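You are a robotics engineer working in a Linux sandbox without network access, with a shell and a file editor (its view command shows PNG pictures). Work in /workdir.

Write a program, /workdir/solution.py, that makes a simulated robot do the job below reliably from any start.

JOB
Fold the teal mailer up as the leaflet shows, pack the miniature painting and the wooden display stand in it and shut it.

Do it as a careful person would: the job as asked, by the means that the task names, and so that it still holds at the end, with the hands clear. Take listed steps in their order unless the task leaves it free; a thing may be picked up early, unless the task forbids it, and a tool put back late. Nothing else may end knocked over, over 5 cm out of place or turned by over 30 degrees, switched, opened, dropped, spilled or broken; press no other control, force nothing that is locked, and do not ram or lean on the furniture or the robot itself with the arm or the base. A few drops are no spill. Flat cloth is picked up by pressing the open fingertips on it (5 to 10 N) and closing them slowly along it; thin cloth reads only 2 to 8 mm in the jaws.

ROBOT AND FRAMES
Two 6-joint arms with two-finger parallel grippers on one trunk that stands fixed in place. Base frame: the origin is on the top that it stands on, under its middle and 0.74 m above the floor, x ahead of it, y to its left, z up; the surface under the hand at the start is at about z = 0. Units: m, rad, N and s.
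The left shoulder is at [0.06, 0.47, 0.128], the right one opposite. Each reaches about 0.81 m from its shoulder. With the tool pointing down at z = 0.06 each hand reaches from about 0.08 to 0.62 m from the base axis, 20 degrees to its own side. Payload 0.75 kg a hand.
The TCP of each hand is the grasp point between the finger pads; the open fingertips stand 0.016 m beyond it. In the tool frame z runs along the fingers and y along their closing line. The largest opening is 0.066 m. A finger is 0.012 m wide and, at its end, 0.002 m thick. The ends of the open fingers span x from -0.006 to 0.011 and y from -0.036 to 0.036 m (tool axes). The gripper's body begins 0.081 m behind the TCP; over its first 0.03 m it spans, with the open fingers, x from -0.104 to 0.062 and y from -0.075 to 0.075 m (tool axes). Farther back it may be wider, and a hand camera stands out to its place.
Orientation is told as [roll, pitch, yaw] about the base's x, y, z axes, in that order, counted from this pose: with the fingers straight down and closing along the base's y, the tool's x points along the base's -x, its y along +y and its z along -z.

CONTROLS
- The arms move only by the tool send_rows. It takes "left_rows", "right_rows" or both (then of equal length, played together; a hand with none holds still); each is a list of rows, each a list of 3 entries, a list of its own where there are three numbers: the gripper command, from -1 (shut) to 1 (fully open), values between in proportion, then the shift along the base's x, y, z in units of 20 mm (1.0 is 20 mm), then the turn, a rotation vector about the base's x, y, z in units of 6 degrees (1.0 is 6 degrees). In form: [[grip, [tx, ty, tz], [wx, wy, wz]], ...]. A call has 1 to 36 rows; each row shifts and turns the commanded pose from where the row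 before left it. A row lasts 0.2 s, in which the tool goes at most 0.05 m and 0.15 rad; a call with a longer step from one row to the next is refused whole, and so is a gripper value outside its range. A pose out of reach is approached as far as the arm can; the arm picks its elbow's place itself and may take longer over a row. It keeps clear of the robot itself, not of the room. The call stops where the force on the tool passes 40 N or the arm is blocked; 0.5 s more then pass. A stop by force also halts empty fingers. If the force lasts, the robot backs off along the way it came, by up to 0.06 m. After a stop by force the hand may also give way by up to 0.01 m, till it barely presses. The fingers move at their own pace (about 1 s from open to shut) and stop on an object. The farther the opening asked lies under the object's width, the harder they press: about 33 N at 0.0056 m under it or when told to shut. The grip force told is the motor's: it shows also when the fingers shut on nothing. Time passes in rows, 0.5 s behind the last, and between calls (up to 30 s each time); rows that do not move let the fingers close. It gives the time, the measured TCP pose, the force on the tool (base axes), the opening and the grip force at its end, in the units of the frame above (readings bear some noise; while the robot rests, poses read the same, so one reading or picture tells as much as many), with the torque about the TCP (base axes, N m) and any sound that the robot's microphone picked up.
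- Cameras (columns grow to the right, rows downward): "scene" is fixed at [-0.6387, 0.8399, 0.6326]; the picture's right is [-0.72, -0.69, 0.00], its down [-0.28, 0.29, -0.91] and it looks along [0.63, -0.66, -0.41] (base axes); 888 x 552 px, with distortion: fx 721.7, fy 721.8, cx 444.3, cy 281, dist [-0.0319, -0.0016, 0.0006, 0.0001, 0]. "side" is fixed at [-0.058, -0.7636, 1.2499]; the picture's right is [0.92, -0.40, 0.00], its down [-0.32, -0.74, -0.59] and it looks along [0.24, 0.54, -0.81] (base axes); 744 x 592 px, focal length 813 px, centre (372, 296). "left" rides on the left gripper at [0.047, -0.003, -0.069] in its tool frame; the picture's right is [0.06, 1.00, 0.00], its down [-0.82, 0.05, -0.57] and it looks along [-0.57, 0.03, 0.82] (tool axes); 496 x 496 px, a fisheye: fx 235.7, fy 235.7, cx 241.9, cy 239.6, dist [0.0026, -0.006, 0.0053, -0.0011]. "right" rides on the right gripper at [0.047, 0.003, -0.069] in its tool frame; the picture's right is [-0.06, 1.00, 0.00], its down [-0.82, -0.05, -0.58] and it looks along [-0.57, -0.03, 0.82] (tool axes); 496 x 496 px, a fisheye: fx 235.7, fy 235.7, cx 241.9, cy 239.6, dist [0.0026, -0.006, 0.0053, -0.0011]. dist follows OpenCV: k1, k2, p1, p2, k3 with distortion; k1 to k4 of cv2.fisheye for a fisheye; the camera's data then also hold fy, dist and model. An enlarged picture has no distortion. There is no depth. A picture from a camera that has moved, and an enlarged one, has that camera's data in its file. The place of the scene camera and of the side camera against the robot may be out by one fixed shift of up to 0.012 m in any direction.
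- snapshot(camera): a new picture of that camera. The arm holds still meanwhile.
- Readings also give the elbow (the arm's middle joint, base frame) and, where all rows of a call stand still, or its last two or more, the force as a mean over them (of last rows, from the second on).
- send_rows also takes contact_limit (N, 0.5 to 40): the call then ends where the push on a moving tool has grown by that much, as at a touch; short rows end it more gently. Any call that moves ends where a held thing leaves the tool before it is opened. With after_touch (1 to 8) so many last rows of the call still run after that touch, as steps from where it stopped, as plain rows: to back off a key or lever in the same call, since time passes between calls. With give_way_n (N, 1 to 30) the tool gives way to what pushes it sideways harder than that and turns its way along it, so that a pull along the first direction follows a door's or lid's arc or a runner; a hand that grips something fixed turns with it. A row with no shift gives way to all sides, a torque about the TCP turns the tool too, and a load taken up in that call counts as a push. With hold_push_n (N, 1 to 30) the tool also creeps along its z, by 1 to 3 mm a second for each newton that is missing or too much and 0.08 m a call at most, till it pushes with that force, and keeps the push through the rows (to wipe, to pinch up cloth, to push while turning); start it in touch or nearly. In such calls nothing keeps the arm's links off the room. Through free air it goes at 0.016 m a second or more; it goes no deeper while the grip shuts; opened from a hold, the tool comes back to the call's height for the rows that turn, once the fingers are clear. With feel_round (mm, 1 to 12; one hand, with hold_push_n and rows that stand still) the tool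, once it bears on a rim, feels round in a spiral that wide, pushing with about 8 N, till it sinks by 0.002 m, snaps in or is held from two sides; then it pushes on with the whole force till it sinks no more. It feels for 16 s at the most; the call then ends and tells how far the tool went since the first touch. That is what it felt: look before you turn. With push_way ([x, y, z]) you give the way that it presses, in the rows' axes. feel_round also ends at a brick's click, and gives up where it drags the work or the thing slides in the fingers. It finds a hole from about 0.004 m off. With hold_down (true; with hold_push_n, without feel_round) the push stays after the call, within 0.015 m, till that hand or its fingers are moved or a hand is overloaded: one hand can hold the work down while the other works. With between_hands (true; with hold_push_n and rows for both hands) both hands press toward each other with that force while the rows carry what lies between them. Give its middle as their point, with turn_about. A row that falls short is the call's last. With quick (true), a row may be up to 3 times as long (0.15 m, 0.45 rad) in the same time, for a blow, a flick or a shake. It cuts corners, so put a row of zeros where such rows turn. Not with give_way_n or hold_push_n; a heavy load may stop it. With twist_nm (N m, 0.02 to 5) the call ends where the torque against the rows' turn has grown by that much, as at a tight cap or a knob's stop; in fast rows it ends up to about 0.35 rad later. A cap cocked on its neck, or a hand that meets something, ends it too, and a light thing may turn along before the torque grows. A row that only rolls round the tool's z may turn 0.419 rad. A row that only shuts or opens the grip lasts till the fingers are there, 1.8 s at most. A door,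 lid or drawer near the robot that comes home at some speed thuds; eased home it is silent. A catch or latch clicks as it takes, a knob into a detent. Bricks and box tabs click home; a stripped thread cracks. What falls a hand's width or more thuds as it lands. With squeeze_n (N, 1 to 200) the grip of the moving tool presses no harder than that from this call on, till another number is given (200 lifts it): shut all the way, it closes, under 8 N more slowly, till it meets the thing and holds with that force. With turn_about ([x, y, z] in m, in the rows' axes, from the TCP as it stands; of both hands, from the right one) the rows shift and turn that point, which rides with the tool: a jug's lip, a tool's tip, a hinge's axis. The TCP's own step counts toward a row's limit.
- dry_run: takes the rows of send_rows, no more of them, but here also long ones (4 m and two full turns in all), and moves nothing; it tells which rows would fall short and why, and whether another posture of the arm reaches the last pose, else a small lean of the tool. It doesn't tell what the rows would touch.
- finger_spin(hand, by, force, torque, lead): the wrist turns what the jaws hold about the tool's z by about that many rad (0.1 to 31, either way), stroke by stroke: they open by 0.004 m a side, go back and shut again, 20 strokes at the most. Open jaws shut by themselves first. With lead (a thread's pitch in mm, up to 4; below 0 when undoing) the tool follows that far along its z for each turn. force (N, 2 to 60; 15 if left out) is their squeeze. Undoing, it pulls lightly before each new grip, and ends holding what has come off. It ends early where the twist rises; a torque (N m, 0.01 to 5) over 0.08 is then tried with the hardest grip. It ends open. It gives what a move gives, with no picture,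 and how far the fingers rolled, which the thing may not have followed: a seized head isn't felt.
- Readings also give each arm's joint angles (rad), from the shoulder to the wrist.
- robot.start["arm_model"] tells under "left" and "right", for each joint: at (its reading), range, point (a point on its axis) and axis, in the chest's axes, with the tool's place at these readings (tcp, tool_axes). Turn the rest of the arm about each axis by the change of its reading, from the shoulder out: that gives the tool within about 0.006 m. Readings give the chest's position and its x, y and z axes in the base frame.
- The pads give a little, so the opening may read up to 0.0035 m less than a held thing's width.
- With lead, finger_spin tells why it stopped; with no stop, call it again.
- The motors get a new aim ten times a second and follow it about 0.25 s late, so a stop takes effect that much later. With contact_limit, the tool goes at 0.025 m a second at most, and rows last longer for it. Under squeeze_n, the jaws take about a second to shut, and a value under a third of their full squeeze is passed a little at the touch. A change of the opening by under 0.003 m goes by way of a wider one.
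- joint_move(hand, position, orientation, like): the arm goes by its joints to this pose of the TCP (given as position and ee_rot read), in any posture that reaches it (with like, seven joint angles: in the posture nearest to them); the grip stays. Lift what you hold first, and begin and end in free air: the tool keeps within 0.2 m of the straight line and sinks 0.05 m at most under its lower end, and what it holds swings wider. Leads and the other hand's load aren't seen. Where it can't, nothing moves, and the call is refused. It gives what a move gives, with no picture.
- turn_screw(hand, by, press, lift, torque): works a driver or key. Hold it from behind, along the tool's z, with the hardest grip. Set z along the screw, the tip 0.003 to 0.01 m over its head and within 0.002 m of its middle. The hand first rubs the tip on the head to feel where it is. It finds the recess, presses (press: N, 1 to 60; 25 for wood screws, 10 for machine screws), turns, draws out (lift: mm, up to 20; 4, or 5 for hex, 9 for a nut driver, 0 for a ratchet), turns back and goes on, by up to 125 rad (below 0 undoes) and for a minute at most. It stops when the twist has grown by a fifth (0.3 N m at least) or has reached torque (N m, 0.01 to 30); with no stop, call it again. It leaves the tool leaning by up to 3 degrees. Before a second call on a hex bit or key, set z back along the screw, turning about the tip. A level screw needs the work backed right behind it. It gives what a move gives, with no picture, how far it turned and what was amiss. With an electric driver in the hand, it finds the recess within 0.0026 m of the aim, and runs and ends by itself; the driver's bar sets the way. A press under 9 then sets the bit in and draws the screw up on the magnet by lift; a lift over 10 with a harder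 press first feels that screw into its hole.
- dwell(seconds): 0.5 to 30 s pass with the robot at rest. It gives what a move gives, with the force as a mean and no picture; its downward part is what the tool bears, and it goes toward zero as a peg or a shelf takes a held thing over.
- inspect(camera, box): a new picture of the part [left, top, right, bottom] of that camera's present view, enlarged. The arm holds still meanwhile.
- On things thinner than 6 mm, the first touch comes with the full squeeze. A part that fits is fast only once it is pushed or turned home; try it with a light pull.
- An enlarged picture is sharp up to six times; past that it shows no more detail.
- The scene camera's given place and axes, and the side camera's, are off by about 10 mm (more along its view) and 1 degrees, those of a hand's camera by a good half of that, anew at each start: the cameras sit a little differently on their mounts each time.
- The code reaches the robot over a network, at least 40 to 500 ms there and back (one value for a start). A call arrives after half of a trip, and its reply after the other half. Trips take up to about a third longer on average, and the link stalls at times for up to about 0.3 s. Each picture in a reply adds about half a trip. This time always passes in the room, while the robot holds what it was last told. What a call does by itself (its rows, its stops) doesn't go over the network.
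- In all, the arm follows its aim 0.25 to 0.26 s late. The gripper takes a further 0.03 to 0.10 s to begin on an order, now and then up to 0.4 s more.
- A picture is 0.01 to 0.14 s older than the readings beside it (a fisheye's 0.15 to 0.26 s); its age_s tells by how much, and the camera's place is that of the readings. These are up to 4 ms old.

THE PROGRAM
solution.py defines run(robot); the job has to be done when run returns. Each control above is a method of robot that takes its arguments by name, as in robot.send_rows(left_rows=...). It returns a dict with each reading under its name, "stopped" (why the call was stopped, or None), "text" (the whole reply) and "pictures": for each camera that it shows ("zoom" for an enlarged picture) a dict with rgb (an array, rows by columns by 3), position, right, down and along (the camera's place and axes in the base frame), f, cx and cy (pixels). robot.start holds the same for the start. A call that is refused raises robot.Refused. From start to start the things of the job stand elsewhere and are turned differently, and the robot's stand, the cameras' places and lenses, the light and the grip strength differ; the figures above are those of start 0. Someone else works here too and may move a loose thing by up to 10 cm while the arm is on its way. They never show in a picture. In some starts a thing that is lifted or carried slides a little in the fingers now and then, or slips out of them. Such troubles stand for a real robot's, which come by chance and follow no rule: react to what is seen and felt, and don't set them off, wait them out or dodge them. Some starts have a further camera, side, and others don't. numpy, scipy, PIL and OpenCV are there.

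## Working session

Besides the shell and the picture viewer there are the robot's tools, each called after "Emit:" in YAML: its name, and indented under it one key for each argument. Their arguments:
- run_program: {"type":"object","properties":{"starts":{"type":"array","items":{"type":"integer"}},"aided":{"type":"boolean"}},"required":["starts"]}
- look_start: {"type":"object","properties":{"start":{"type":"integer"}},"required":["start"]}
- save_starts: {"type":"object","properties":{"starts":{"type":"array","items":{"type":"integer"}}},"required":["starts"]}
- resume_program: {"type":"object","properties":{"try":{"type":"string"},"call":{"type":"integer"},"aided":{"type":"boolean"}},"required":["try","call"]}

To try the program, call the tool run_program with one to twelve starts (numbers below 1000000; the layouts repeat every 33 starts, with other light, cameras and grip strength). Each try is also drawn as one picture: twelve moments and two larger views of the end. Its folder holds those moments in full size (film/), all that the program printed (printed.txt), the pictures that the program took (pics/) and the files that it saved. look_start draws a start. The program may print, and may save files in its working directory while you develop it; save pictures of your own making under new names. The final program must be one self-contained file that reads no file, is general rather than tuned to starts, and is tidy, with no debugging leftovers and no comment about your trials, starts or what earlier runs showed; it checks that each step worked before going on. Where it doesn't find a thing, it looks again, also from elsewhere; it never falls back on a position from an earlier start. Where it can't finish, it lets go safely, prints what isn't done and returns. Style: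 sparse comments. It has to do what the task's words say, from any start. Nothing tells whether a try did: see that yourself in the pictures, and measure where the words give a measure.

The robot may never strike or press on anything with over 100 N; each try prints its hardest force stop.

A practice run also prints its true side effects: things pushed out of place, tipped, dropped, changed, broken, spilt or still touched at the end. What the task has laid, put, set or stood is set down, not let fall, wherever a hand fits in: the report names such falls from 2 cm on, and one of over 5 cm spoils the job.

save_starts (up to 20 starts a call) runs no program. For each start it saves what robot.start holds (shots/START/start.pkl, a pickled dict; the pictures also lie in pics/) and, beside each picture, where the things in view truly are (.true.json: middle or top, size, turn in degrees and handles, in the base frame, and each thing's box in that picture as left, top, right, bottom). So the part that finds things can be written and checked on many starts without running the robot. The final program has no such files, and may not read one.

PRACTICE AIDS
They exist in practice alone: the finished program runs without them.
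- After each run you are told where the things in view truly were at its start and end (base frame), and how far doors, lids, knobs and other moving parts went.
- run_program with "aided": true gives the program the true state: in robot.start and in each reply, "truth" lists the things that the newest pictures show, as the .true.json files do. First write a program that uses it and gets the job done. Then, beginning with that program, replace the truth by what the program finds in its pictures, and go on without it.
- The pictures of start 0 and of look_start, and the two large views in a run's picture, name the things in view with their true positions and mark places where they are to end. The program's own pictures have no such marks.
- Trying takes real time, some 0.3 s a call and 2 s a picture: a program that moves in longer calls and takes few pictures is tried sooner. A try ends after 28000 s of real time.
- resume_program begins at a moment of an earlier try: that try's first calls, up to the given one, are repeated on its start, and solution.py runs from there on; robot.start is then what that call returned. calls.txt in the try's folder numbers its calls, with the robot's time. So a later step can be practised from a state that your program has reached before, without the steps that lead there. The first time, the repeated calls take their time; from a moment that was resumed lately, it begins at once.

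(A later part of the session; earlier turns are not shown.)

```bash
cd /workdir; ls; wc -l *.py; cat vis.py
```

```text
calfit.pkl
core.py
d1.py
d2.py
dev.py
dry.py
e1.py
e10.py
e2.py
e3.py
e4.py
e5.py
e6.py
e7.py
e8.py
e9.py
geo.py
id1.py
id2.py
job.py
kin.py
last.sh
lay.py
lib0.py
lib1.py
mk.py
mk.sh
mont.py
pics
rect.py
rect2.py
runs
shots
sil.py
sim.py
solution.py
start0
summ.py
t1.py
t10.py
t11.py
t12.py
t13.py
t2.py
t3.py
t4.py
t4b.py
t5.py
t6.py
t7.py
t8.py
t9.py
tips.py
trk.pkl
vis.py
   254 core.py
    26 d1.py
     3 d2.py
    66 dev.py
    24 dry.py
    26 e1.py
    37 e10.py
    10 e2.py
    20 e3.py
    20 e4.py
    24 e5.py
    26 e6.py
    36 e7.py
    20 e8.py
    11 e9.py
    17 geo.py
    12 id1.py
     7 id2.py
   145 job.py
    27 kin.py
    25 lay.py
    75 lib0.py
    56 lib1.py
     6 mk.py
    17 mont.py
    15 rect.py
    17 rect2.py
    20 sil.py
    82 sim.py
   615 solution.py
    12 summ.py
    25 t1.py
    10 t10.py
    17 t11.py
    17 t12.py
    18 t13.py
    14 t2.py
    16 t3.py
    27 t4.py
    28 t4b.py
    17 t5.py
    16 t6.py
    13 t7.py
    24 t8.py
    18 t9.py
    24 tips.py
   257 vis.py
  2292 total
import cv2
import numpy as np
from scipy.ndimage import map_coordinates
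from scipy.spatial.transform import Rotation

UP = np.array([0., 0, 1])


def rv(v):
    return Rotation.from_rotvec(v).as_matrix()


def lg(R):
    return Rotation.from_matrix(R).as_rotvec()


def unit(v):
    v = np.asarray(v, float)
    return v / np.linalg.norm(v)


def sn(d):
    return np.sin(np.radians(d))


def cs(d):
    return np.cos(np.radians(d))


def rz(d):
    return rv(UP * np.radians(d))


def die_line():
    """name: (parent, hinge point, way away from the hinge, outline) in mm; u runs to the lid, v to the left."""
    def both(half):
        return half + [(u, -v) for u, v in half[::-1]]

    def ends(half):
        return half + [(-u, v) for u, v in half[::-1]]
    notch = [(-130 + 10 * sn(a), 10 * cs(a)) for a in (0, 25, 50, 75)]
    corner = [(293.5 + 22 * sn(a), 70.5 + 22 * cs(a)) for a in (0, 22.5, 45, 67.5, 90)]
    slots = [(66.5, 108.3), (-66.5, 108.3)]
    P = {'base': (None, (0, 0), (1, 0), both(slots)),
         'front': ('base', (-66.5, 0), (-1, 0), both([(-66.5, 105), (-130, 105)] + notch)),
         'back': ('base', (66.5, 0), (1, 0), both([(66.5, 105), (129.5, 105)])),
         'lid': ('back', (129.5, 0), (1, 0), both([(129.5, 97), (259.1, 97)])),
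         'tuck': ('lid', (259.1, 0), (1, 0), both([(259.1, 92.5)] + corner))}
    ear = [(69, 105), (69, 163), (72.6, 168), (111, 168), (124.2, 143.5), (126.5, 105)]
    wing = [(131.7, 97), (133, 105), (137, 114), (145.2, 124), (158, 133.9), (171, 141.8), (187, 151),
            (233.3, 151), (252, 97)]
    for s in (1, -1):
        side = {'frontear': ('front', 105, [(-u, v) for u, v in ear]), 'backear': ('back', 105, ear),
                'wing': ('lid', 97, wing), 'outer': ('base', 108.3, ends([(67.5, 108.3), (67.5, 171.3)])),
                'top': (('outer', s), 171.3, ends([(63.5, 171.3), (63.5, 178)])),
                'inner': (('top', s), 178, ends([(63.5, 178), (60.5, 240)]))}
        for name, (parent, v0, outline) in side.items():
            P[name, s] = (parent, (0, s * v0), (0, s), [(u, s * v) for u, v in outline])
    return P


PANELS = die_line()
SLOTS = [[(a * 21, b * 100), (a * 48.5, b * 100), (a * 48.5, b * 104.5), (a * 21, b * 104.5)]
         for a in (1, -1) for b in (1, -1)]
HALF = 1.5


def inside(poly, pts):
    a = np.asarray(poly, float)
    b = np.roll(a, -1, 0)
    x, y = pts[:, :1], pts[:, 1:2]
    cross = (a[:, 1] > y) != (b[:, 1] > y)
    at = a[:, 0] + (y - a[:, 1]) * (b[:, 0] - a[:, 0]) / (b[:, 1] - a[:, 1] + 1e-12)
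    return (cross & (x < at)).sum(1) % 2 == 1


def cut_edges():
    """Points on each panel's cut edges, with the direction that leads off the panel."""
    out = {}
    for name, (parent, _, _, outline) in PANELS.items():
        joined = [P[3] for n, P in PANELS.items() if n == parent or P[0] == name]
        pts, off = [], []
        for loop in [outline] + (SLOTS if name == 'base' else []):
            for a, b in zip(np.array(loop, float), np.roll(loop, -1, 0)):
                L = np.linalg.norm(b - a)
                if L < 3.9:
                    continue
                n = max(1, int(L / 4))
                p = a + (b - a) * ((np.arange(n) + 0.5) / n)[:, None]
                d = np.array([b[1] - a[1], a[0] - b[0]]) / L
                if inside(loop, p[:1] + 0.2 * d)[0] == (loop is outline):
                    d = -d
                free = ~np.any([inside(j, p + 0.3 * d) for j in joined], 0)
                pts += list(p[free])
                off += [d] * free.sum()
        out[name] = (np.c_[pts, np.full(len(pts), HALF)], np.c_[off, np.zeros(len(off))])
    return out


EDGES = cut_edges()


def fold(angles):
    """Each panel's placement (R, t) and its hinge (point, axis) in the mailer's frame."""
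    out = {}
    for name, (parent, at, way, _) in PANELS.items():
        R, t = out[parent][:2] if parent else (np.eye(3), np.zeros(3))
        at, axis = np.array([*at, HALF]), np.cross([*way, 0], UP)
        Q = R @ rv(axis * np.radians(angles.get(name, 0)))
        out[name] = (Q, R @ at + t - Q @ at, R @ at + t, R @ axis)
    return out


def chain(name):
    return [name] + chain(PANELS[name][0]) if name else []


class View:
    def __init__(self, pic):
        self.pic = pic
        self.R = Rotation.from_matrix(np.array([pic['right'], pic['down'], pic['along']]).T).as_matrix()
        self.p = 1000 * np.array(pic['position'], float)
        self.f = np.array([pic['f'], pic.get('fy', pic['f'])])
        self.c = np.array([pic['cx'], pic['cy']])
        self.k = np.zeros(5) if pic.get('dist') is None else np.array(pic['dist'], float)
        self.fisheye = pic.get('model') == 'fisheye'
        self.rgb = cv2.GaussianBlur(pic['rgb'].astype(np.float32), (0, 0), 0.6)
        r, g, b = np.moveaxis(self.rgb, 2, 0)
        self.light = self.rgb.max(2)
        pale = (self.rgb.min(2) > 0.62 * self.light) & (self.light > 90) & (g < 1.25 * r)
        self.white = np.median(self.rgb[pale] / g[pale, None], 0) if pale.sum() > 500 else np.ones(3)
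        self.teal = g - r / self.white[0]
        self.card = (self.teal > 0.25 * self.light + 3) & (b < 1.7 * g * self.white[2])
        dark = ((self.light < 75) & ~self.card).astype(np.uint8)
        self.robot = cv2.dilate(cv2.morphologyEx(dark, cv2.MORPH_OPEN, np.ones((9, 9))), np.ones((7, 7))) > 0

    def project(self, X):
        k = self.k
        if self.fisheye:
            r = np.hypot(X[:, 0], X[:, 1]) + 1e-9
            th = np.arctan2(r, X[:, 2])
            xy = X[:, :2] * (th * np.polyval([*k[3::-1], 1], th ** 2) / r)[:, None]
        else:
            xy = X[:, :2] / np.maximum(X[:, 2:], 1)
            xy = xy * np.polyval([k[1], k[0], 1], np.minimum((xy ** 2).sum(1), 2))[:, None]
        return xy * self.f + self.c

    def rays(self, px):
        xy = (np.asarray(px, float) - self.c) / self.f
        d = np.linalg.norm(xy, axis=1) + 1e-9
        r = d.copy()
        for _ in range(6):
            r = d / np.polyval([*self.k[(3 if self.fisheye else 1)::-1], 1], r ** 2)
        th = r if self.fisheye else np.arctan(r)
        return np.c_[xy * (np.sin(th) / d)[:, None], np.cos(th)]

    def sample(self, image, px):
        return map_coordinates(image, [px[..., 1], px[..., 0]], order=1, mode='constant', output=np.float32)


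def hits(placed, eye, X):
    """For the sight lines from the eye through X: where (as a share of the way) each meets each panel."""
    out = np.full((len(placed), len(X)), np.inf)
    for i, (name, (R, t, _, _)) in enumerate(placed.items()):
        e, x = (eye - t) @ R, (X - t) @ R
        s = (HALF + HALF * np.sign(e[2] - HALF) - e[2]) / (x[:, 2] - e[2] + 1e-9)
        hit = (s > 0) & inside(PANELS[name][3], (e + (x - e) * s[:, None])[:, :2])
        out[i, hit] = s[hit]
    return out


def visible_edges(view, R, p, placed):
    """The cut edges that the camera (R, p in the mailer's frame) should see as the end of a teal face."""
    flat, X, off, owner, faces = [], [], [], [], []
    for i, (name, (Q, t, _, _)) in enumerate(placed.items()):
        pts, d = EDGES[name]
        e = (p - t) @ Q
        q = pts + UP * HALF * np.sign(e[2] - HALF)
        sight = (e - q) / np.linalg.norm(e - q, axis=1)[:, None]
        keep = np.abs(sight[:, 2]) > 0.15
        flat += [q[keep]]
        X += [q[keep] @ Q.T + t]
        off += [d[keep] @ Q.T]
        faces += [(sight * d).sum(1)[keep]]
        owner += [i] * keep.sum()
    flat, X, off, faces, owner = *map(np.concatenate, (flat, X, off, faces)), np.array(owner)
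    dist = np.linalg.norm(X - p, axis=1)
    inner, outer = hits(placed, p, X - 2 * off), hits(placed, p, X + 3 * off)
    inner[owner, np.arange(len(X))] = outer[owner, np.arange(len(X))] = np.inf
    keep = (np.minimum(inner.min(0), outer.min(0)) > 1 - 1 / dist) & (((X - p) @ R)[:, 2] > 0.3 * dist)
    keep &= np.isinf(outer.min(0)) | (faces * 3 * view.f[0] / dist > 1.2)
    along = np.cross(np.array([Q[:, 2] for Q, *_ in placed.values()])[owner], off)
    return flat[keep], owner[keep], off[keep], along[keep]


def find_edges(view, px, normal, reach):
    """Along each normal: how far off the teal face ends, and whether such an end was found."""
    s = np.arange(-reach - 3, reach + 3.1, 0.5)
    at = px[:, None] + normal[:, None] * s[:, None]
    teal, light = view.sample(view.teal, at), view.sample(view.light, at)
    drop = teal[:, :-4] - teal[:, 4:]
    face = np.roll(teal > 0.25 * light + 3, 1, 1)[:, :-4]
    good = face & (drop > 0.2 * teal[:, :-4] + 2)
    good &= view.sample(view.robot, at)[:, 2:-2] == 0
    good[:, 1:-1] &= (drop[:, 1:-1] >= drop[:, :-2]) & (drop[:, 1:-1] >= drop[:, 2:])
    good[:, [0, -1]] = False
    s = s[2:-2]
    j = np.clip(np.where(good, np.minimum(drop, 25) / (1 + (2 * s / reach) ** 2), 0).argmax(1), 1, len(s) - 2)
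    i = np.arange(len(px))
    a, b, c = drop[i, j - 1], drop[i, j], drop[i, j + 1]
    return s[j] + 0.25 * np.clip((a - c) / np.minimum(a - 2 * b + c, -1e-6), -1, 1), good[i, j]


def fit(view, R, p, angles, spread, shift=6., turn=3., reaches=(24, 16, 10, 6, 4, 3), dbg=None):
    """Fits the camera's pose in the mailer's frame and the hinges named in spread to one picture."""
    names, free = list(PANELS), list(spread)
    moves = np.array([[h in chain(n) for h in free] for n in names], float).reshape(len(names), -1)
    prior = np.diag(1 / np.r_[[shift] * 3, [np.radians(turn)] * 3, np.radians(list(spread.values()))] ** 2)
    x, angles = np.zeros(6 + len(free)), dict(angles)

    def edge_points():
        return np.einsum('nij,nj->ni', np.array([P[0] for P in placed.values()])[owner], flat) + \
            np.array([P[1] for P in placed.values()])[owner]
    placed = fold(angles)
    for reach in reaches:
        flat, owner, off, along = visible_edges(view, R, p, placed)
        X = edge_points()
        px = view.project((X - p) @ R)
        tangent = view.project((X + along - p) @ R) - px
        normal = tangent[:, ::-1] * [1, -1] / (np.linalg.norm(tangent, axis=1)[:, None] + 1e-9)
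        normal *= np.sign(((view.project((X + off - p) @ R) - px) * normal).sum(1))[:, None]
        shown = (view.sample(view.robot, px) == 0) & (view.sample(view.light, px) > 0)
        d, found = find_edges(view, px, normal, reach)
        target, found = (px * normal).sum(1) + d, found & shown
        for _ in range(4):
            X = edge_points()
            C = (X - p) @ R
            now = view.project(C)
            miss = target - (now * normal).sum(1)
            G = np.stack([((view.project(C + 0.1 * e) - now) * normal).sum(1) / 0.1 for e in np.eye(3)], 1) @ R.T
            J = np.c_[-G, np.cross(G, X - p), moves[owner] * np.array(
                [(np.cross(placed[h][3], X - placed[h][2]) * G).sum(1) for h in free]).reshape(len(free), len(X)).T]
            scale = max(0.6, reach / 5)
            w = found / (1 + (miss / scale) ** 2) / (2.5 * scale) ** 2
            H = J.T @ (J * w[:, None]) + prior
            step = np.linalg.solve(H, J.T @ (w * miss) - prior @ x)
            x += step
            R, p = rv(step[3:6]) @ R, p + step[:3]
            for h, a in zip(free, step[6:]):
                angles[h] = angles.get(h, 0) + np.degrees(a)
            placed = fold(angles)
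    match = found & (np.abs(miss) < 1.2)
    if dbg is not None:
        dbg.update(px=now, match=match, shown=shown, found=found, miss=miss, flat=flat, owner=owner, normal=normal, G=G, off=off)
    cov = np.linalg.inv(H)
    return dict(R=R, p=p, angles=angles, matched=match.sum(), shown=shown.sum(), cov=cov,
                sigma=dict(zip(free, np.degrees(np.sqrt(np.diag(cov)[6:])))))
```

```bash
cd /workdir; cat core.py; cat job.py
```

```text
from vis import *
from tips import *
from collections import namedtuple
from scipy.optimize import least_squares

HANDS = {1: 'left', -1: 'right'}
JOINTS = [0, 1, 3, 4, 5, 6]
TIP = np.array([4, 0, 15.5])
TIP_CORNERS = np.array([(9, -1, 15.1), (-1.1, -1, 15.2), (9, 1, 15.1), (-1.1, 1, 15.2)])
STICTION = np.array([2.7, 3.7, 6.3, 1.8, 3, 1.5]) * 1e-3
STIFFNESS = np.array([80, 280, 250, 80, 180, 40])
Goal = namedtuple('Goal', 'p R grip push', defaults=(None, (0, 0, 0)))


class Stuck(Exception):
    pass


def axes(z, x):
    z = unit(z)
    x = unit(np.array(x, float) - z * (z @ x))
    return np.array([x, np.cross(z, x), z]).T


def tool(lean, toward, roll, side=1):
    """Points lean degrees off straight down, toward an azimuth; roll 0 has the camera underneath; side mirrors."""
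    return rz(side * toward) @ rv([0, -np.radians(lean), 0]) @ rz(side * roll) @ np.diag([-1., 1, -1])


def finger(R, way, width=66):
    """The tip of the finger that lies that way, in the tool's frame."""
    return np.array([0, np.sign(R[:, 1] @ way) * width / 2, 0])


class Arm:
    """Kinematics of the fingertips' middle; offset turns joint readings into true angles."""

    def __init__(self, start, side):
        self.side, self.name = side, HANDS[side]
        model = start['arm_model'][self.name]
        C, c = np.array(start['chest axes']).T, np.array(start['chest position'])
        self.zero, self.range = np.array(model['at'])[JOINTS], np.array(model['range'])[JOINTS]
        self.points = 1000 * (np.array(model['point'])[JOINTS] @ C.T + c)
        self.axes = np.array([unit(C @ a) for a in np.array(model['axis'])[JOINTS]])
        self.skews = [np.cross(np.eye(3), a) for a in self.axes]
        self.tool = Rotation.from_matrix(C @ np.array(model['tool_axes']).T).as_matrix()
        self.tip = 1000 * (C @ model['tcp'] + c) + self.tool @ TIP
        self.offset, self.heading, self.grip = np.zeros(6), np.zeros(6), 1.
        self.read(start)
        self.halt()
        self.sent = self.fk(self.lead(self.q))
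        p, R = self.told
        view = View(start['pictures'][self.name])
        self.mount = self.given_mount = ((view.p - p) @ R, R.T @ view.R)

    def read(self, reply):
        R = Rotation.from_euler('xyz', reply[self.name + '_ee_rot']).as_matrix() @ np.diag([-1., 1, -1])
        self.told = (1000 * np.array(reply[self.name + '_position']) + R @ TIP, R)
        self.q = self.ik(*self.told, np.array(reply[self.name + '_joint angles'])[JOINTS])
        self.width = 1000 * reply[self.name + '_gripper_width']
        self.force = np.array(reply[self.name + '_force'], float)

    def halt(self):
        self.sent, self.aim = self.told, self.q.copy()
        self.drift, self.push, self.extra = np.zeros(6), np.zeros(3), np.zeros(3)

    def links(self, q):
        R, t, P, A = np.eye(3), np.zeros(3), np.zeros((6, 3)), np.zeros((6, 3))
        for j, (K, d) in enumerate(zip(self.skews, q - self.zero)):
            P[j], A[j] = R @ self.points[j] + t, R @ self.axes[j]
            R = R @ (np.eye(3) + np.sin(d) * K + (1 - np.cos(d)) * K @ K)
            t = P[j] - R @ self.points[j]
        return R @ self.tip + t, R @ self.tool, P, A

    def fk(self, q):
        return self.links(q)[:2]

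    def ik(self, p, R, q):
        q = np.array(q, float)
        for _ in range(40):
            a, Q, P, A = self.links(q)
            e = np.r_[(p - a) / 1000, lg(R @ Q.T)]
            if np.abs(e).max() < 1e-5:
                break
            J = np.c_[np.cross(A, a - P) / 1000, A].T
            d = np.linalg.solve(J.T @ J + 1e-6 * np.eye(6), J.T @ e)
            q += d * min(1, 0.4 / np.abs(d).max())
        return q

    def posture(self, p, R):
        d = p - self.points[0]
        q = self.ik(p, R, [self.axes[0, 2] * np.arctan2(d[1], d[0]), 0.2, 1.2, 0, 1.4, 0])
        if q[4] < 0:
            q[3:] = q[3] + np.pi, -q[4], q[5] + np.pi
        return (q + np.pi) % (2 * np.pi) - np.pi

    def reaches(self, p, R, q):
        within = (q > self.range[:, 0] + 0.03).all() and (q < self.range[:, 1] - 0.03).all() and q[2] > 0.3
        return within and np.linalg.norm(self.fk(q)[0] - p) < 1

    @property
    def pose(self):
        return self.fk(self.q + self.offset)

    @property
    def goal(self):
        return self.fk(self.aim + self.offset)

    def camera(self, q=None):
        p, R = self.fk((self.q if q is None else q) + self.offset)
        return p + R @ self.mount[0], R @ self.mount[1]

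    def plan(self, way, step, swing):
        """Joint angles, grip and push, row by row: along straight lines, or with swing by the joints."""
        q, grip, push, out = self.aim + self.offset, self.grip, self.push, []
        for goal in way:
            p1, R1, grip1, push1 = Goal(*goal)
            p0, R0 = self.fk(q)
            w, grip1 = lg(R1 @ R0.T), grip if grip1 is None else grip1
            n = max(np.linalg.norm(p1 - p0) / step, np.linalg.norm(w) / 0.12, np.linalg.norm(push1 - push) / 6, 1e-3)
            if swing:
                q0, q1 = q, self.posture(p1, R1)
                n = max(n, np.abs(q1 - q0).max() / 0.25)
                path = [self.fk(q0 + (q1 - q0) * s) for s in np.linspace(0, 1, 13)]
                for (a, A), (b, B) in zip(path, path[1:]):
                    n = max(n, 12 * np.linalg.norm(b - a) / 42, 12 * np.linalg.norm(lg(B @ A.T)) / 0.13)
            for s in np.linspace(0, 1, int(np.ceil(n)) + 1)[1:]:
                q = q0 + (q1 - q0) * s if swing else self.ik(p0 + (p1 - p0) * s, rv(w * s) @ R0, q)
                out.append((q - self.offset, grip + (grip1 - grip) * s, push + (push1 - push) * s))
            grip, push = out[-1][1:]
            if not self.reaches(p1, R1, q):
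                raise Stuck(f'the {self.name} hand does not reach {p1.round()}')
        return out

    def lead(self, q):
        """The angles to ask for so that the soft joints come to rest at q despite weight, friction and the push."""
        tip, _, P, A = self.links(q)
        load = np.zeros(6)
        for j, masses in ((1, [(1, P[2]), (0.6, P[4]), (0.5, tip)]), (2, [(0.6, P[4]), (0.5, tip)])):
            load[j] = sum(m * np.cross(UP, c - P[j]) @ A[j] for m, c in masses) / 1000
        give = np.cross(A, tip - P) @ self.push / 1000 / STIFFNESS
        return q - 0.023 * load + give + self.heading * (STICTION + [0, 0.0134 * abs(load[1]), 0, 0, 0, 0])

    def learn(self):
        (p, R), (a, A) = self.told, self.fk(self.aim)
        self.drift += np.r_[p - a, 0.5 * lg(R @ A.T)]

    def row(self, q, grip, push):
        self.heading = np.clip(self.heading + (q - self.aim) / 0.002, -1, 1)
        self.aim, self.grip, self.push = q, grip, push
        (p0, R0), (p1, R1) = self.sent, self.fk(self.lead(q))
        p1, R1 = p1 + self.extra - self.drift[:3], rv(-self.drift[3:]) @ R1
        d, w = p1 - R1 @ TIP - p0 + R0 @ TIP, lg(R1 @ R0.T)
        k = min(1, 49 / (np.linalg.norm(d) + 1e-9), 0.148 / (np.linalg.norm(w) + 1e-9))
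        R1 = rv(k * w) @ R0
        self.sent = (p0 + k * d + (R1 - R0) @ TIP, R1)
        return [float(np.clip(grip, -1, 1)), (k * d / 20).tolist(), (np.degrees(k * w) / 6).tolist()]


class Bench:
    def __init__(self, robot):
        self.robot = robot
        self.arms = {side: Arm(robot.start, side) for side in HANDS}
        self.centre, self.yaw, self.angles = np.zeros(3), 0., {}
        self.said = ''

    def take(self, reply):
        for arm in self.arms.values():
            if arm.name + '_position' in reply:
                arm.read(reply)
        return reply

    def move(self, ways, step=35, swing=False, free=False, keep=False, **limits):
        """ways: side -> poses. free: the hands end in the air, so what they lack there is sag."""
        plans = {s: self.arms[s].plan(way if isinstance(way, list) else [way], step, swing) for s, way in ways.items()}
        n = max(map(len, plans.values()))
        for s in () if keep else plans:
            self.arms[s].extra = np.zeros(3)
        for i in range(0, n, 36):
            rows = {HANDS[s] + '_rows': [self.arms[s].row(*plan[min(k, len(plan) - 1)]) for k in range(i, min(i + 36, n))]
                    for s, plan in plans.items()}
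            reply = self.take(self.robot.send_rows(**rows, **limits))
            self.said = reply['text']
            if reply['stopped'] or 'out of reach' in self.said:
                for s in plans:
                    self.arms[s].halt()
                return False
        for s in plans if free else ():
            self.arms[s].learn()
        return True

    def settle(self, goals, tries=3, within=1.2):
        """Adds to the commands what the loaded hands still lack; the next move begins without it again."""
        for _ in range(tries):
            lack = {s: self.arms[s].goal[0] - self.arms[s].pose[0] for s in goals}
            if max(map(np.linalg.norm, lack.values())) < within:
                break
            for s, d in lack.items():
                self.arms[s].extra += d * min(1, 8 / np.linalg.norm(d))
            if not self.move(goals, keep=True):
                return False
        return True

    def at(self, p, R, shift=(0, 0, 0), grip=None, push=(0, 0, 0)):
        """The hand's pose that puts the point shift of the tool at p, with R, both in the mailer's frame."""
        M = rz(self.yaw)
        return Goal(self.centre + M @ (np.array(p, float) - R @ shift), M @ R, grip, M @ push)

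    def local(self, p, R):
        M = rz(self.yaw)
        return (p - self.centre) @ M, M.T @ R

    def snap(self, camera, wait=True):
        if wait:
            self.take(self.robot.dwell(seconds=0.5))
        return View(self.robot.snapshot(camera=camera)['pictures'][camera])

    def calibrate(self):
        """Finds the joints' offsets, the hand cameras' mounts and the blank's place from views of the blank."""
        shots, corners, x = [], {}, np.zeros(27)
        centre, yaw = self.centre.copy(), self.yaw
        scale = np.r_[30, 30, 10, np.tile(np.r_[np.radians([1, 1, 1, 3, 3, 3]), 6, 3, 6, np.radians([0.7] * 3)], 2)]

        def misfit(x):
            y = x * scale
            self.centre, self.yaw = centre + [*y[:2], 0], yaw + y[2]
            for arm, z in zip(self.arms.values(), y[3:].reshape(2, 12)):
                arm.offset = z[:6]
                arm.mount = (arm.given_mount[0] + z[6:9], rv(z[9:]) @ arm.given_mount[1])
            out = [x]
            for arm, q, _, found, weight in shots:
                p, R = self.local(*arm.camera(q))
                out.append(weight @ np.r_[found['p'] - p, lg(found['R'] @ R.T)])
            for arm, (view, px) in corners.items():
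                tips = TIP_CORNERS * [1, 33, 1] - TIP
                out.append((view.project((tips - arm.mount[0]) @ arm.mount[1]) - px).ravel() / 0.6)
            return np.concatenate(out)
        for k, (u, v, z, lean, turn) in enumerate([(110, 150, 130, (0, -0.2), 20), (40, 170, 50, (0.1, -0.7), 70),
                                                   (130, 130, 70, (0.3, -0.3), -40), (40, 130, 40, (-0.2, 0), 0),
                                                   (80, 130, 60, (0.3, -0.4), 110)]):
            self.move({s: self.at((u, s * v, z), axes((lean[0], s * lean[1], -1), (-cs(turn), -s * sn(turn), 0)))
                       for s in HANDS}, swing=True, free=True)
            for s, arm in self.arms.items():
                view = self.snap(arm.name, s > 0)
                found = fit(view, *self.local(*arm.camera())[::-1], {}, {}, 10, 4, (30, 24, 16, 10, 6, 4, 3)[min(2 * k, 2):])
                if found['matched'] > max(60, 0.6 * found['shown']):
                    cov = found['cov'] + np.diag(np.r_[[0.4] * 3, np.radians([0.12] * 3)] ** 2)
                    shots.append((arm, arm.q, view, found, np.linalg.cholesky(np.linalg.inv(cov)).T))
                views = [shot[2] for shot in shots if shot[0] is arm]
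                if len(views) > 3:
                    corners[arm] = (view, tip_corners(views))
            x = least_squares(misfit, x, loss='soft_l1', f_scale=2).x
            self.cal = misfit(x)
        return len(shots)
from core import *

U, V = np.eye(3)[:2]


def rest(held):
    """The angle that a crease springs back to."""
    return np.interp(held, [17, 24, 44, 53, 73, 92, 112, 131, 149], [0, 7, 17, 23, 35, 50, 68, 86, 102])


def back_off(goal, far, grip=None):
    return Goal(goal.p - far * goal.R[:, 2], goal.R, goal.grip if grip is None else grip)


class Job(Bench):
    def go(self, ways, **how):
        if not self.move(ways, **how):
            raise Stuck('a hand was stopped on its way')

    def park(self, *sides):
        self.go({s: Goal(np.array([190., s * 300, 170]), tool(15, -90, 0, s)) for s in sides}, swing=True, free=True)

    def approach(self, goals, far=70, near=8):
        self.go({s: back_off(g, far) for s, g in goals.items()}, swing=True, free=True)
        self.go({s: back_off(g, near) for s, g in goals.items()}, step=20, free=True)

    def leave(self, *sides, far=70):
        self.go({s: [Goal(*self.arms[s].goal), back_off(Goal(*self.arms[s].goal), far)] for s in sides}, step=20)

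    def hold(self, places, force=25):
        """Presses the base down with shut fingers; places: side -> (u, v, R)."""
        goals = {s: self.at((u, v, 3 + 5.5 * abs(R[2, 0]) + 2.5 * abs(R[2, 1])), R, grip=-1) for s, (u, v, R) in places.items()}
        self.approach(goals)
        self.go({s: [g, g._replace(push=-force * UP)] for s, g in goals.items()}, step=4)

    def on(self, name, angles, u, v, R, force=0, width=0, off=0):
        """The goal that has a fingertip push on the outer face of a panel."""
        Q, t = fold({**self.angles, **angles})[name][:2]
        n = Q[:, 2]
        off += 5.5 * abs(n @ R[:, 0]) + (0 if width else 2.5 * abs(n @ R[:, 1]))
        return self.at(Q @ (u, v, -off) + t, R, finger(R, -n, width), width / 33 - 1, force * n)

    def pry(self, side, name, along, squeeze, press):
        """Lifts a flat panel between one fingertip at its cut edge and the other on the card behind its crease."""
        _, hinge, way, outline = PANELS[name]
        way, length = np.array([*way, 0]), (np.subtract(outline, hinge) @ way).max()
        across = V if way[0] else U
        pivot = np.array([*hinge, 4]) + along * across + way * (length - max(64 - (63.5 - length) / 3, 0))
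        camera = side * V if way[0] else -U

        def goal(angle, push=0, grip=None, width=66):
            R = axes(way * sn(angle - 2.5) - UP * cs(angle - 2.5), camera)
            return self.at(pivot, R, finger(R, -way, width), grip, -push * UP)
        self.approach({side: goal(0, grip=1)}, 50)
        self.go({side: [goal(0), goal(0, press / 2)]}, step=4)
        self.go({side: goal(0, press / 2, 0.4)}, squeeze_n=9)
        width = self.arms[side].width + 3
        self.go({side: goal(3, press, width=width)})
        self.go({side: goal(3, press, 0.3, width)}, squeeze_n=squeeze)
        self.go({side: [goal(a, press, width=width) for a in range(9, 46, 6)]}, step=3)
        self.go({side: [goal(45, 0, 1, width)] * 3}, squeeze_n=200)
        self.leave(side, far=50)
        self.angles[name] = rest(45)

    def lift_lid(self):
        wing = ('wing', 1)
        self.pry(1, wing, 205, 15, 16)
        self.park(1)
        self.look()
        self.hold({-1: (max(-25, 140 - self.centre[0]), 0, tool(8, 90, 0))})

        def goal(back, flap, r, force=0):
            R = rv([0, -np.radians(0.75 * back), 0]) @ tool(54, -95, 90)
            return self.on(wing, {'back': back, 'lid': back / 9, wing: flap}, 205, 97 + r, R, force, 24)
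        first = goal(0, 10, 62)
        self.approach({1: first}, near=0)
        self.go({1: [goal(0, 18, 42), goal(0, 30, 28, 1)] + [goal(a, 36, 25, 2 + a / 60) for a in range(6, 80, 12)]}, step=8)
        self.settle({1: goal(78, 36, 25, 3.3)}, 1)
        self.angles['back'] = rest(78)
        self.go({1: [goal(a, 20, 30) for a in (60, 45, 33)] + [goal(33, 10, 70)]}, step=12)
        self.leave(1, -1)
        self.park(1, -1)

    def drag(self, centre, yaw):
        places = {s: (10, s * 70, tool(35, -90, 0, s)) for s in HANDS}
        self.hold(places, 7)
        way, ways = unit(centre - self.centre), {s: [] for s in HANDS}
        poses = np.linspace([*self.centre, self.yaw], [*centre, yaw], 7)[1:]
        for *self.centre, self.yaw in poses:
            for s, (u, v, R) in places.items():
                ways[s].append(self.at((u, v, 6), R)._replace(push=2 * way - 7 * UP))
        self.centre = np.array(centre)
        self.go(ways, step=10)
        self.leave(1, -1)
        self.park(1, -1)

    def fold_back_wall(self, held=130):
        self.hold({-1: (-28, 15, tool(46, 36, -24))})

        def goal(a, force, off=0):
            k = np.clip((a - 42) / 88, 0, 1)
            r = np.interp(a, [42, 60, 80], [90, 70, 54])
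            return self.on('back', {'back': a}, 66.5 + r, 50, tool(80 - 30 * k, -145 - 25 * k, -20), force, off=off)
        start = self.angles['back']
        self.approach({1: goal(start, 0, 6)}, 90, 0)
        self.go({1: [goal(a, min(9, (a - start) / 4)) for a in np.linspace(start, held, 9)]}, step=7)
        self.settle({1: goal(held, 9)})
        self.angles['back'] = rest(held)
        self.go({1: [goal(a, max(0, (a - rest(held)) / 5)) for a in np.linspace(held, rest(held) - 10, 5)]}, step=10)
        self.leave(1, -1)
        self.park(1, -1)

    def fold_front_wall(self, held=130):
        self.pry(1, 'front', 70, 20, 28)
        self.park(1)
        self.look()
        self.hold({-1: (6, 20, tool(20, 90, 95))})

        def goal(a, force, r=54, width=0):
            k = np.clip((a - 20) / 110, 0, 1)
            return self.on('front', {'front': a}, -66.5 - r, 65, tool(50 + 12 * k, -50 + 8 * k, 5), force, width)
        start = self.angles['front']
        self.approach({1: goal(7, 0, 85)}, 50, 0)
        self.go({1: [goal(8, 0, 58)] + [goal(a, min(9, 2 + (a - start) / 8)) for a in np.linspace(start, held, 10)]}, step=7)
        self.settle({1: goal(held, 9)})
        self.angles['front'] = rest(held)
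        self.go({1: [goal(a, max(0, (a - rest(held)) / 5)) for a in np.linspace(held, rest(held) - 10, 5)]}, step=10)
        self.leave(1, -1)
        self.park(1, -1)

    def fold_ears(self, s, held=130):
        self.hold({-s: (-8, -15 * s, tool(25, 90, 90, s))}, 20)
        for name, end, poses in ((('backear', s), 1, [(51, -101, 82), (50, -70, 82)]), (('frontear', s), -1, [(50, -80, 82), (36, -85, 82)])):
            def goal(a, force, off=0):
                R = tool(*np.add(poses[0], np.subtract(poses[1], poses[0]) * max(a, 0) / 130), s)
                return self.on(name, {name: a}, end * 102, s * 155, R, force, off=off)
            start = self.angles.get(name, 0)
            self.approach({s: goal(start, 0, 12)}, near=0)
            self.go({s: [goal(a, min(2.5, (a - start) / 15)) for a in np.linspace(start, held, 10)]}, step=9)
            self.settle({s: goal(held, 2.5)})
            self.angles[name] = rest(held)
            self.go({s: [goal(a, 0) for a in np.linspace(held, rest(held) - 15, 4)]}, step=12)
            self.leave(s, far=90)
        self.leave(-s)
        self.park(1, -1)
```

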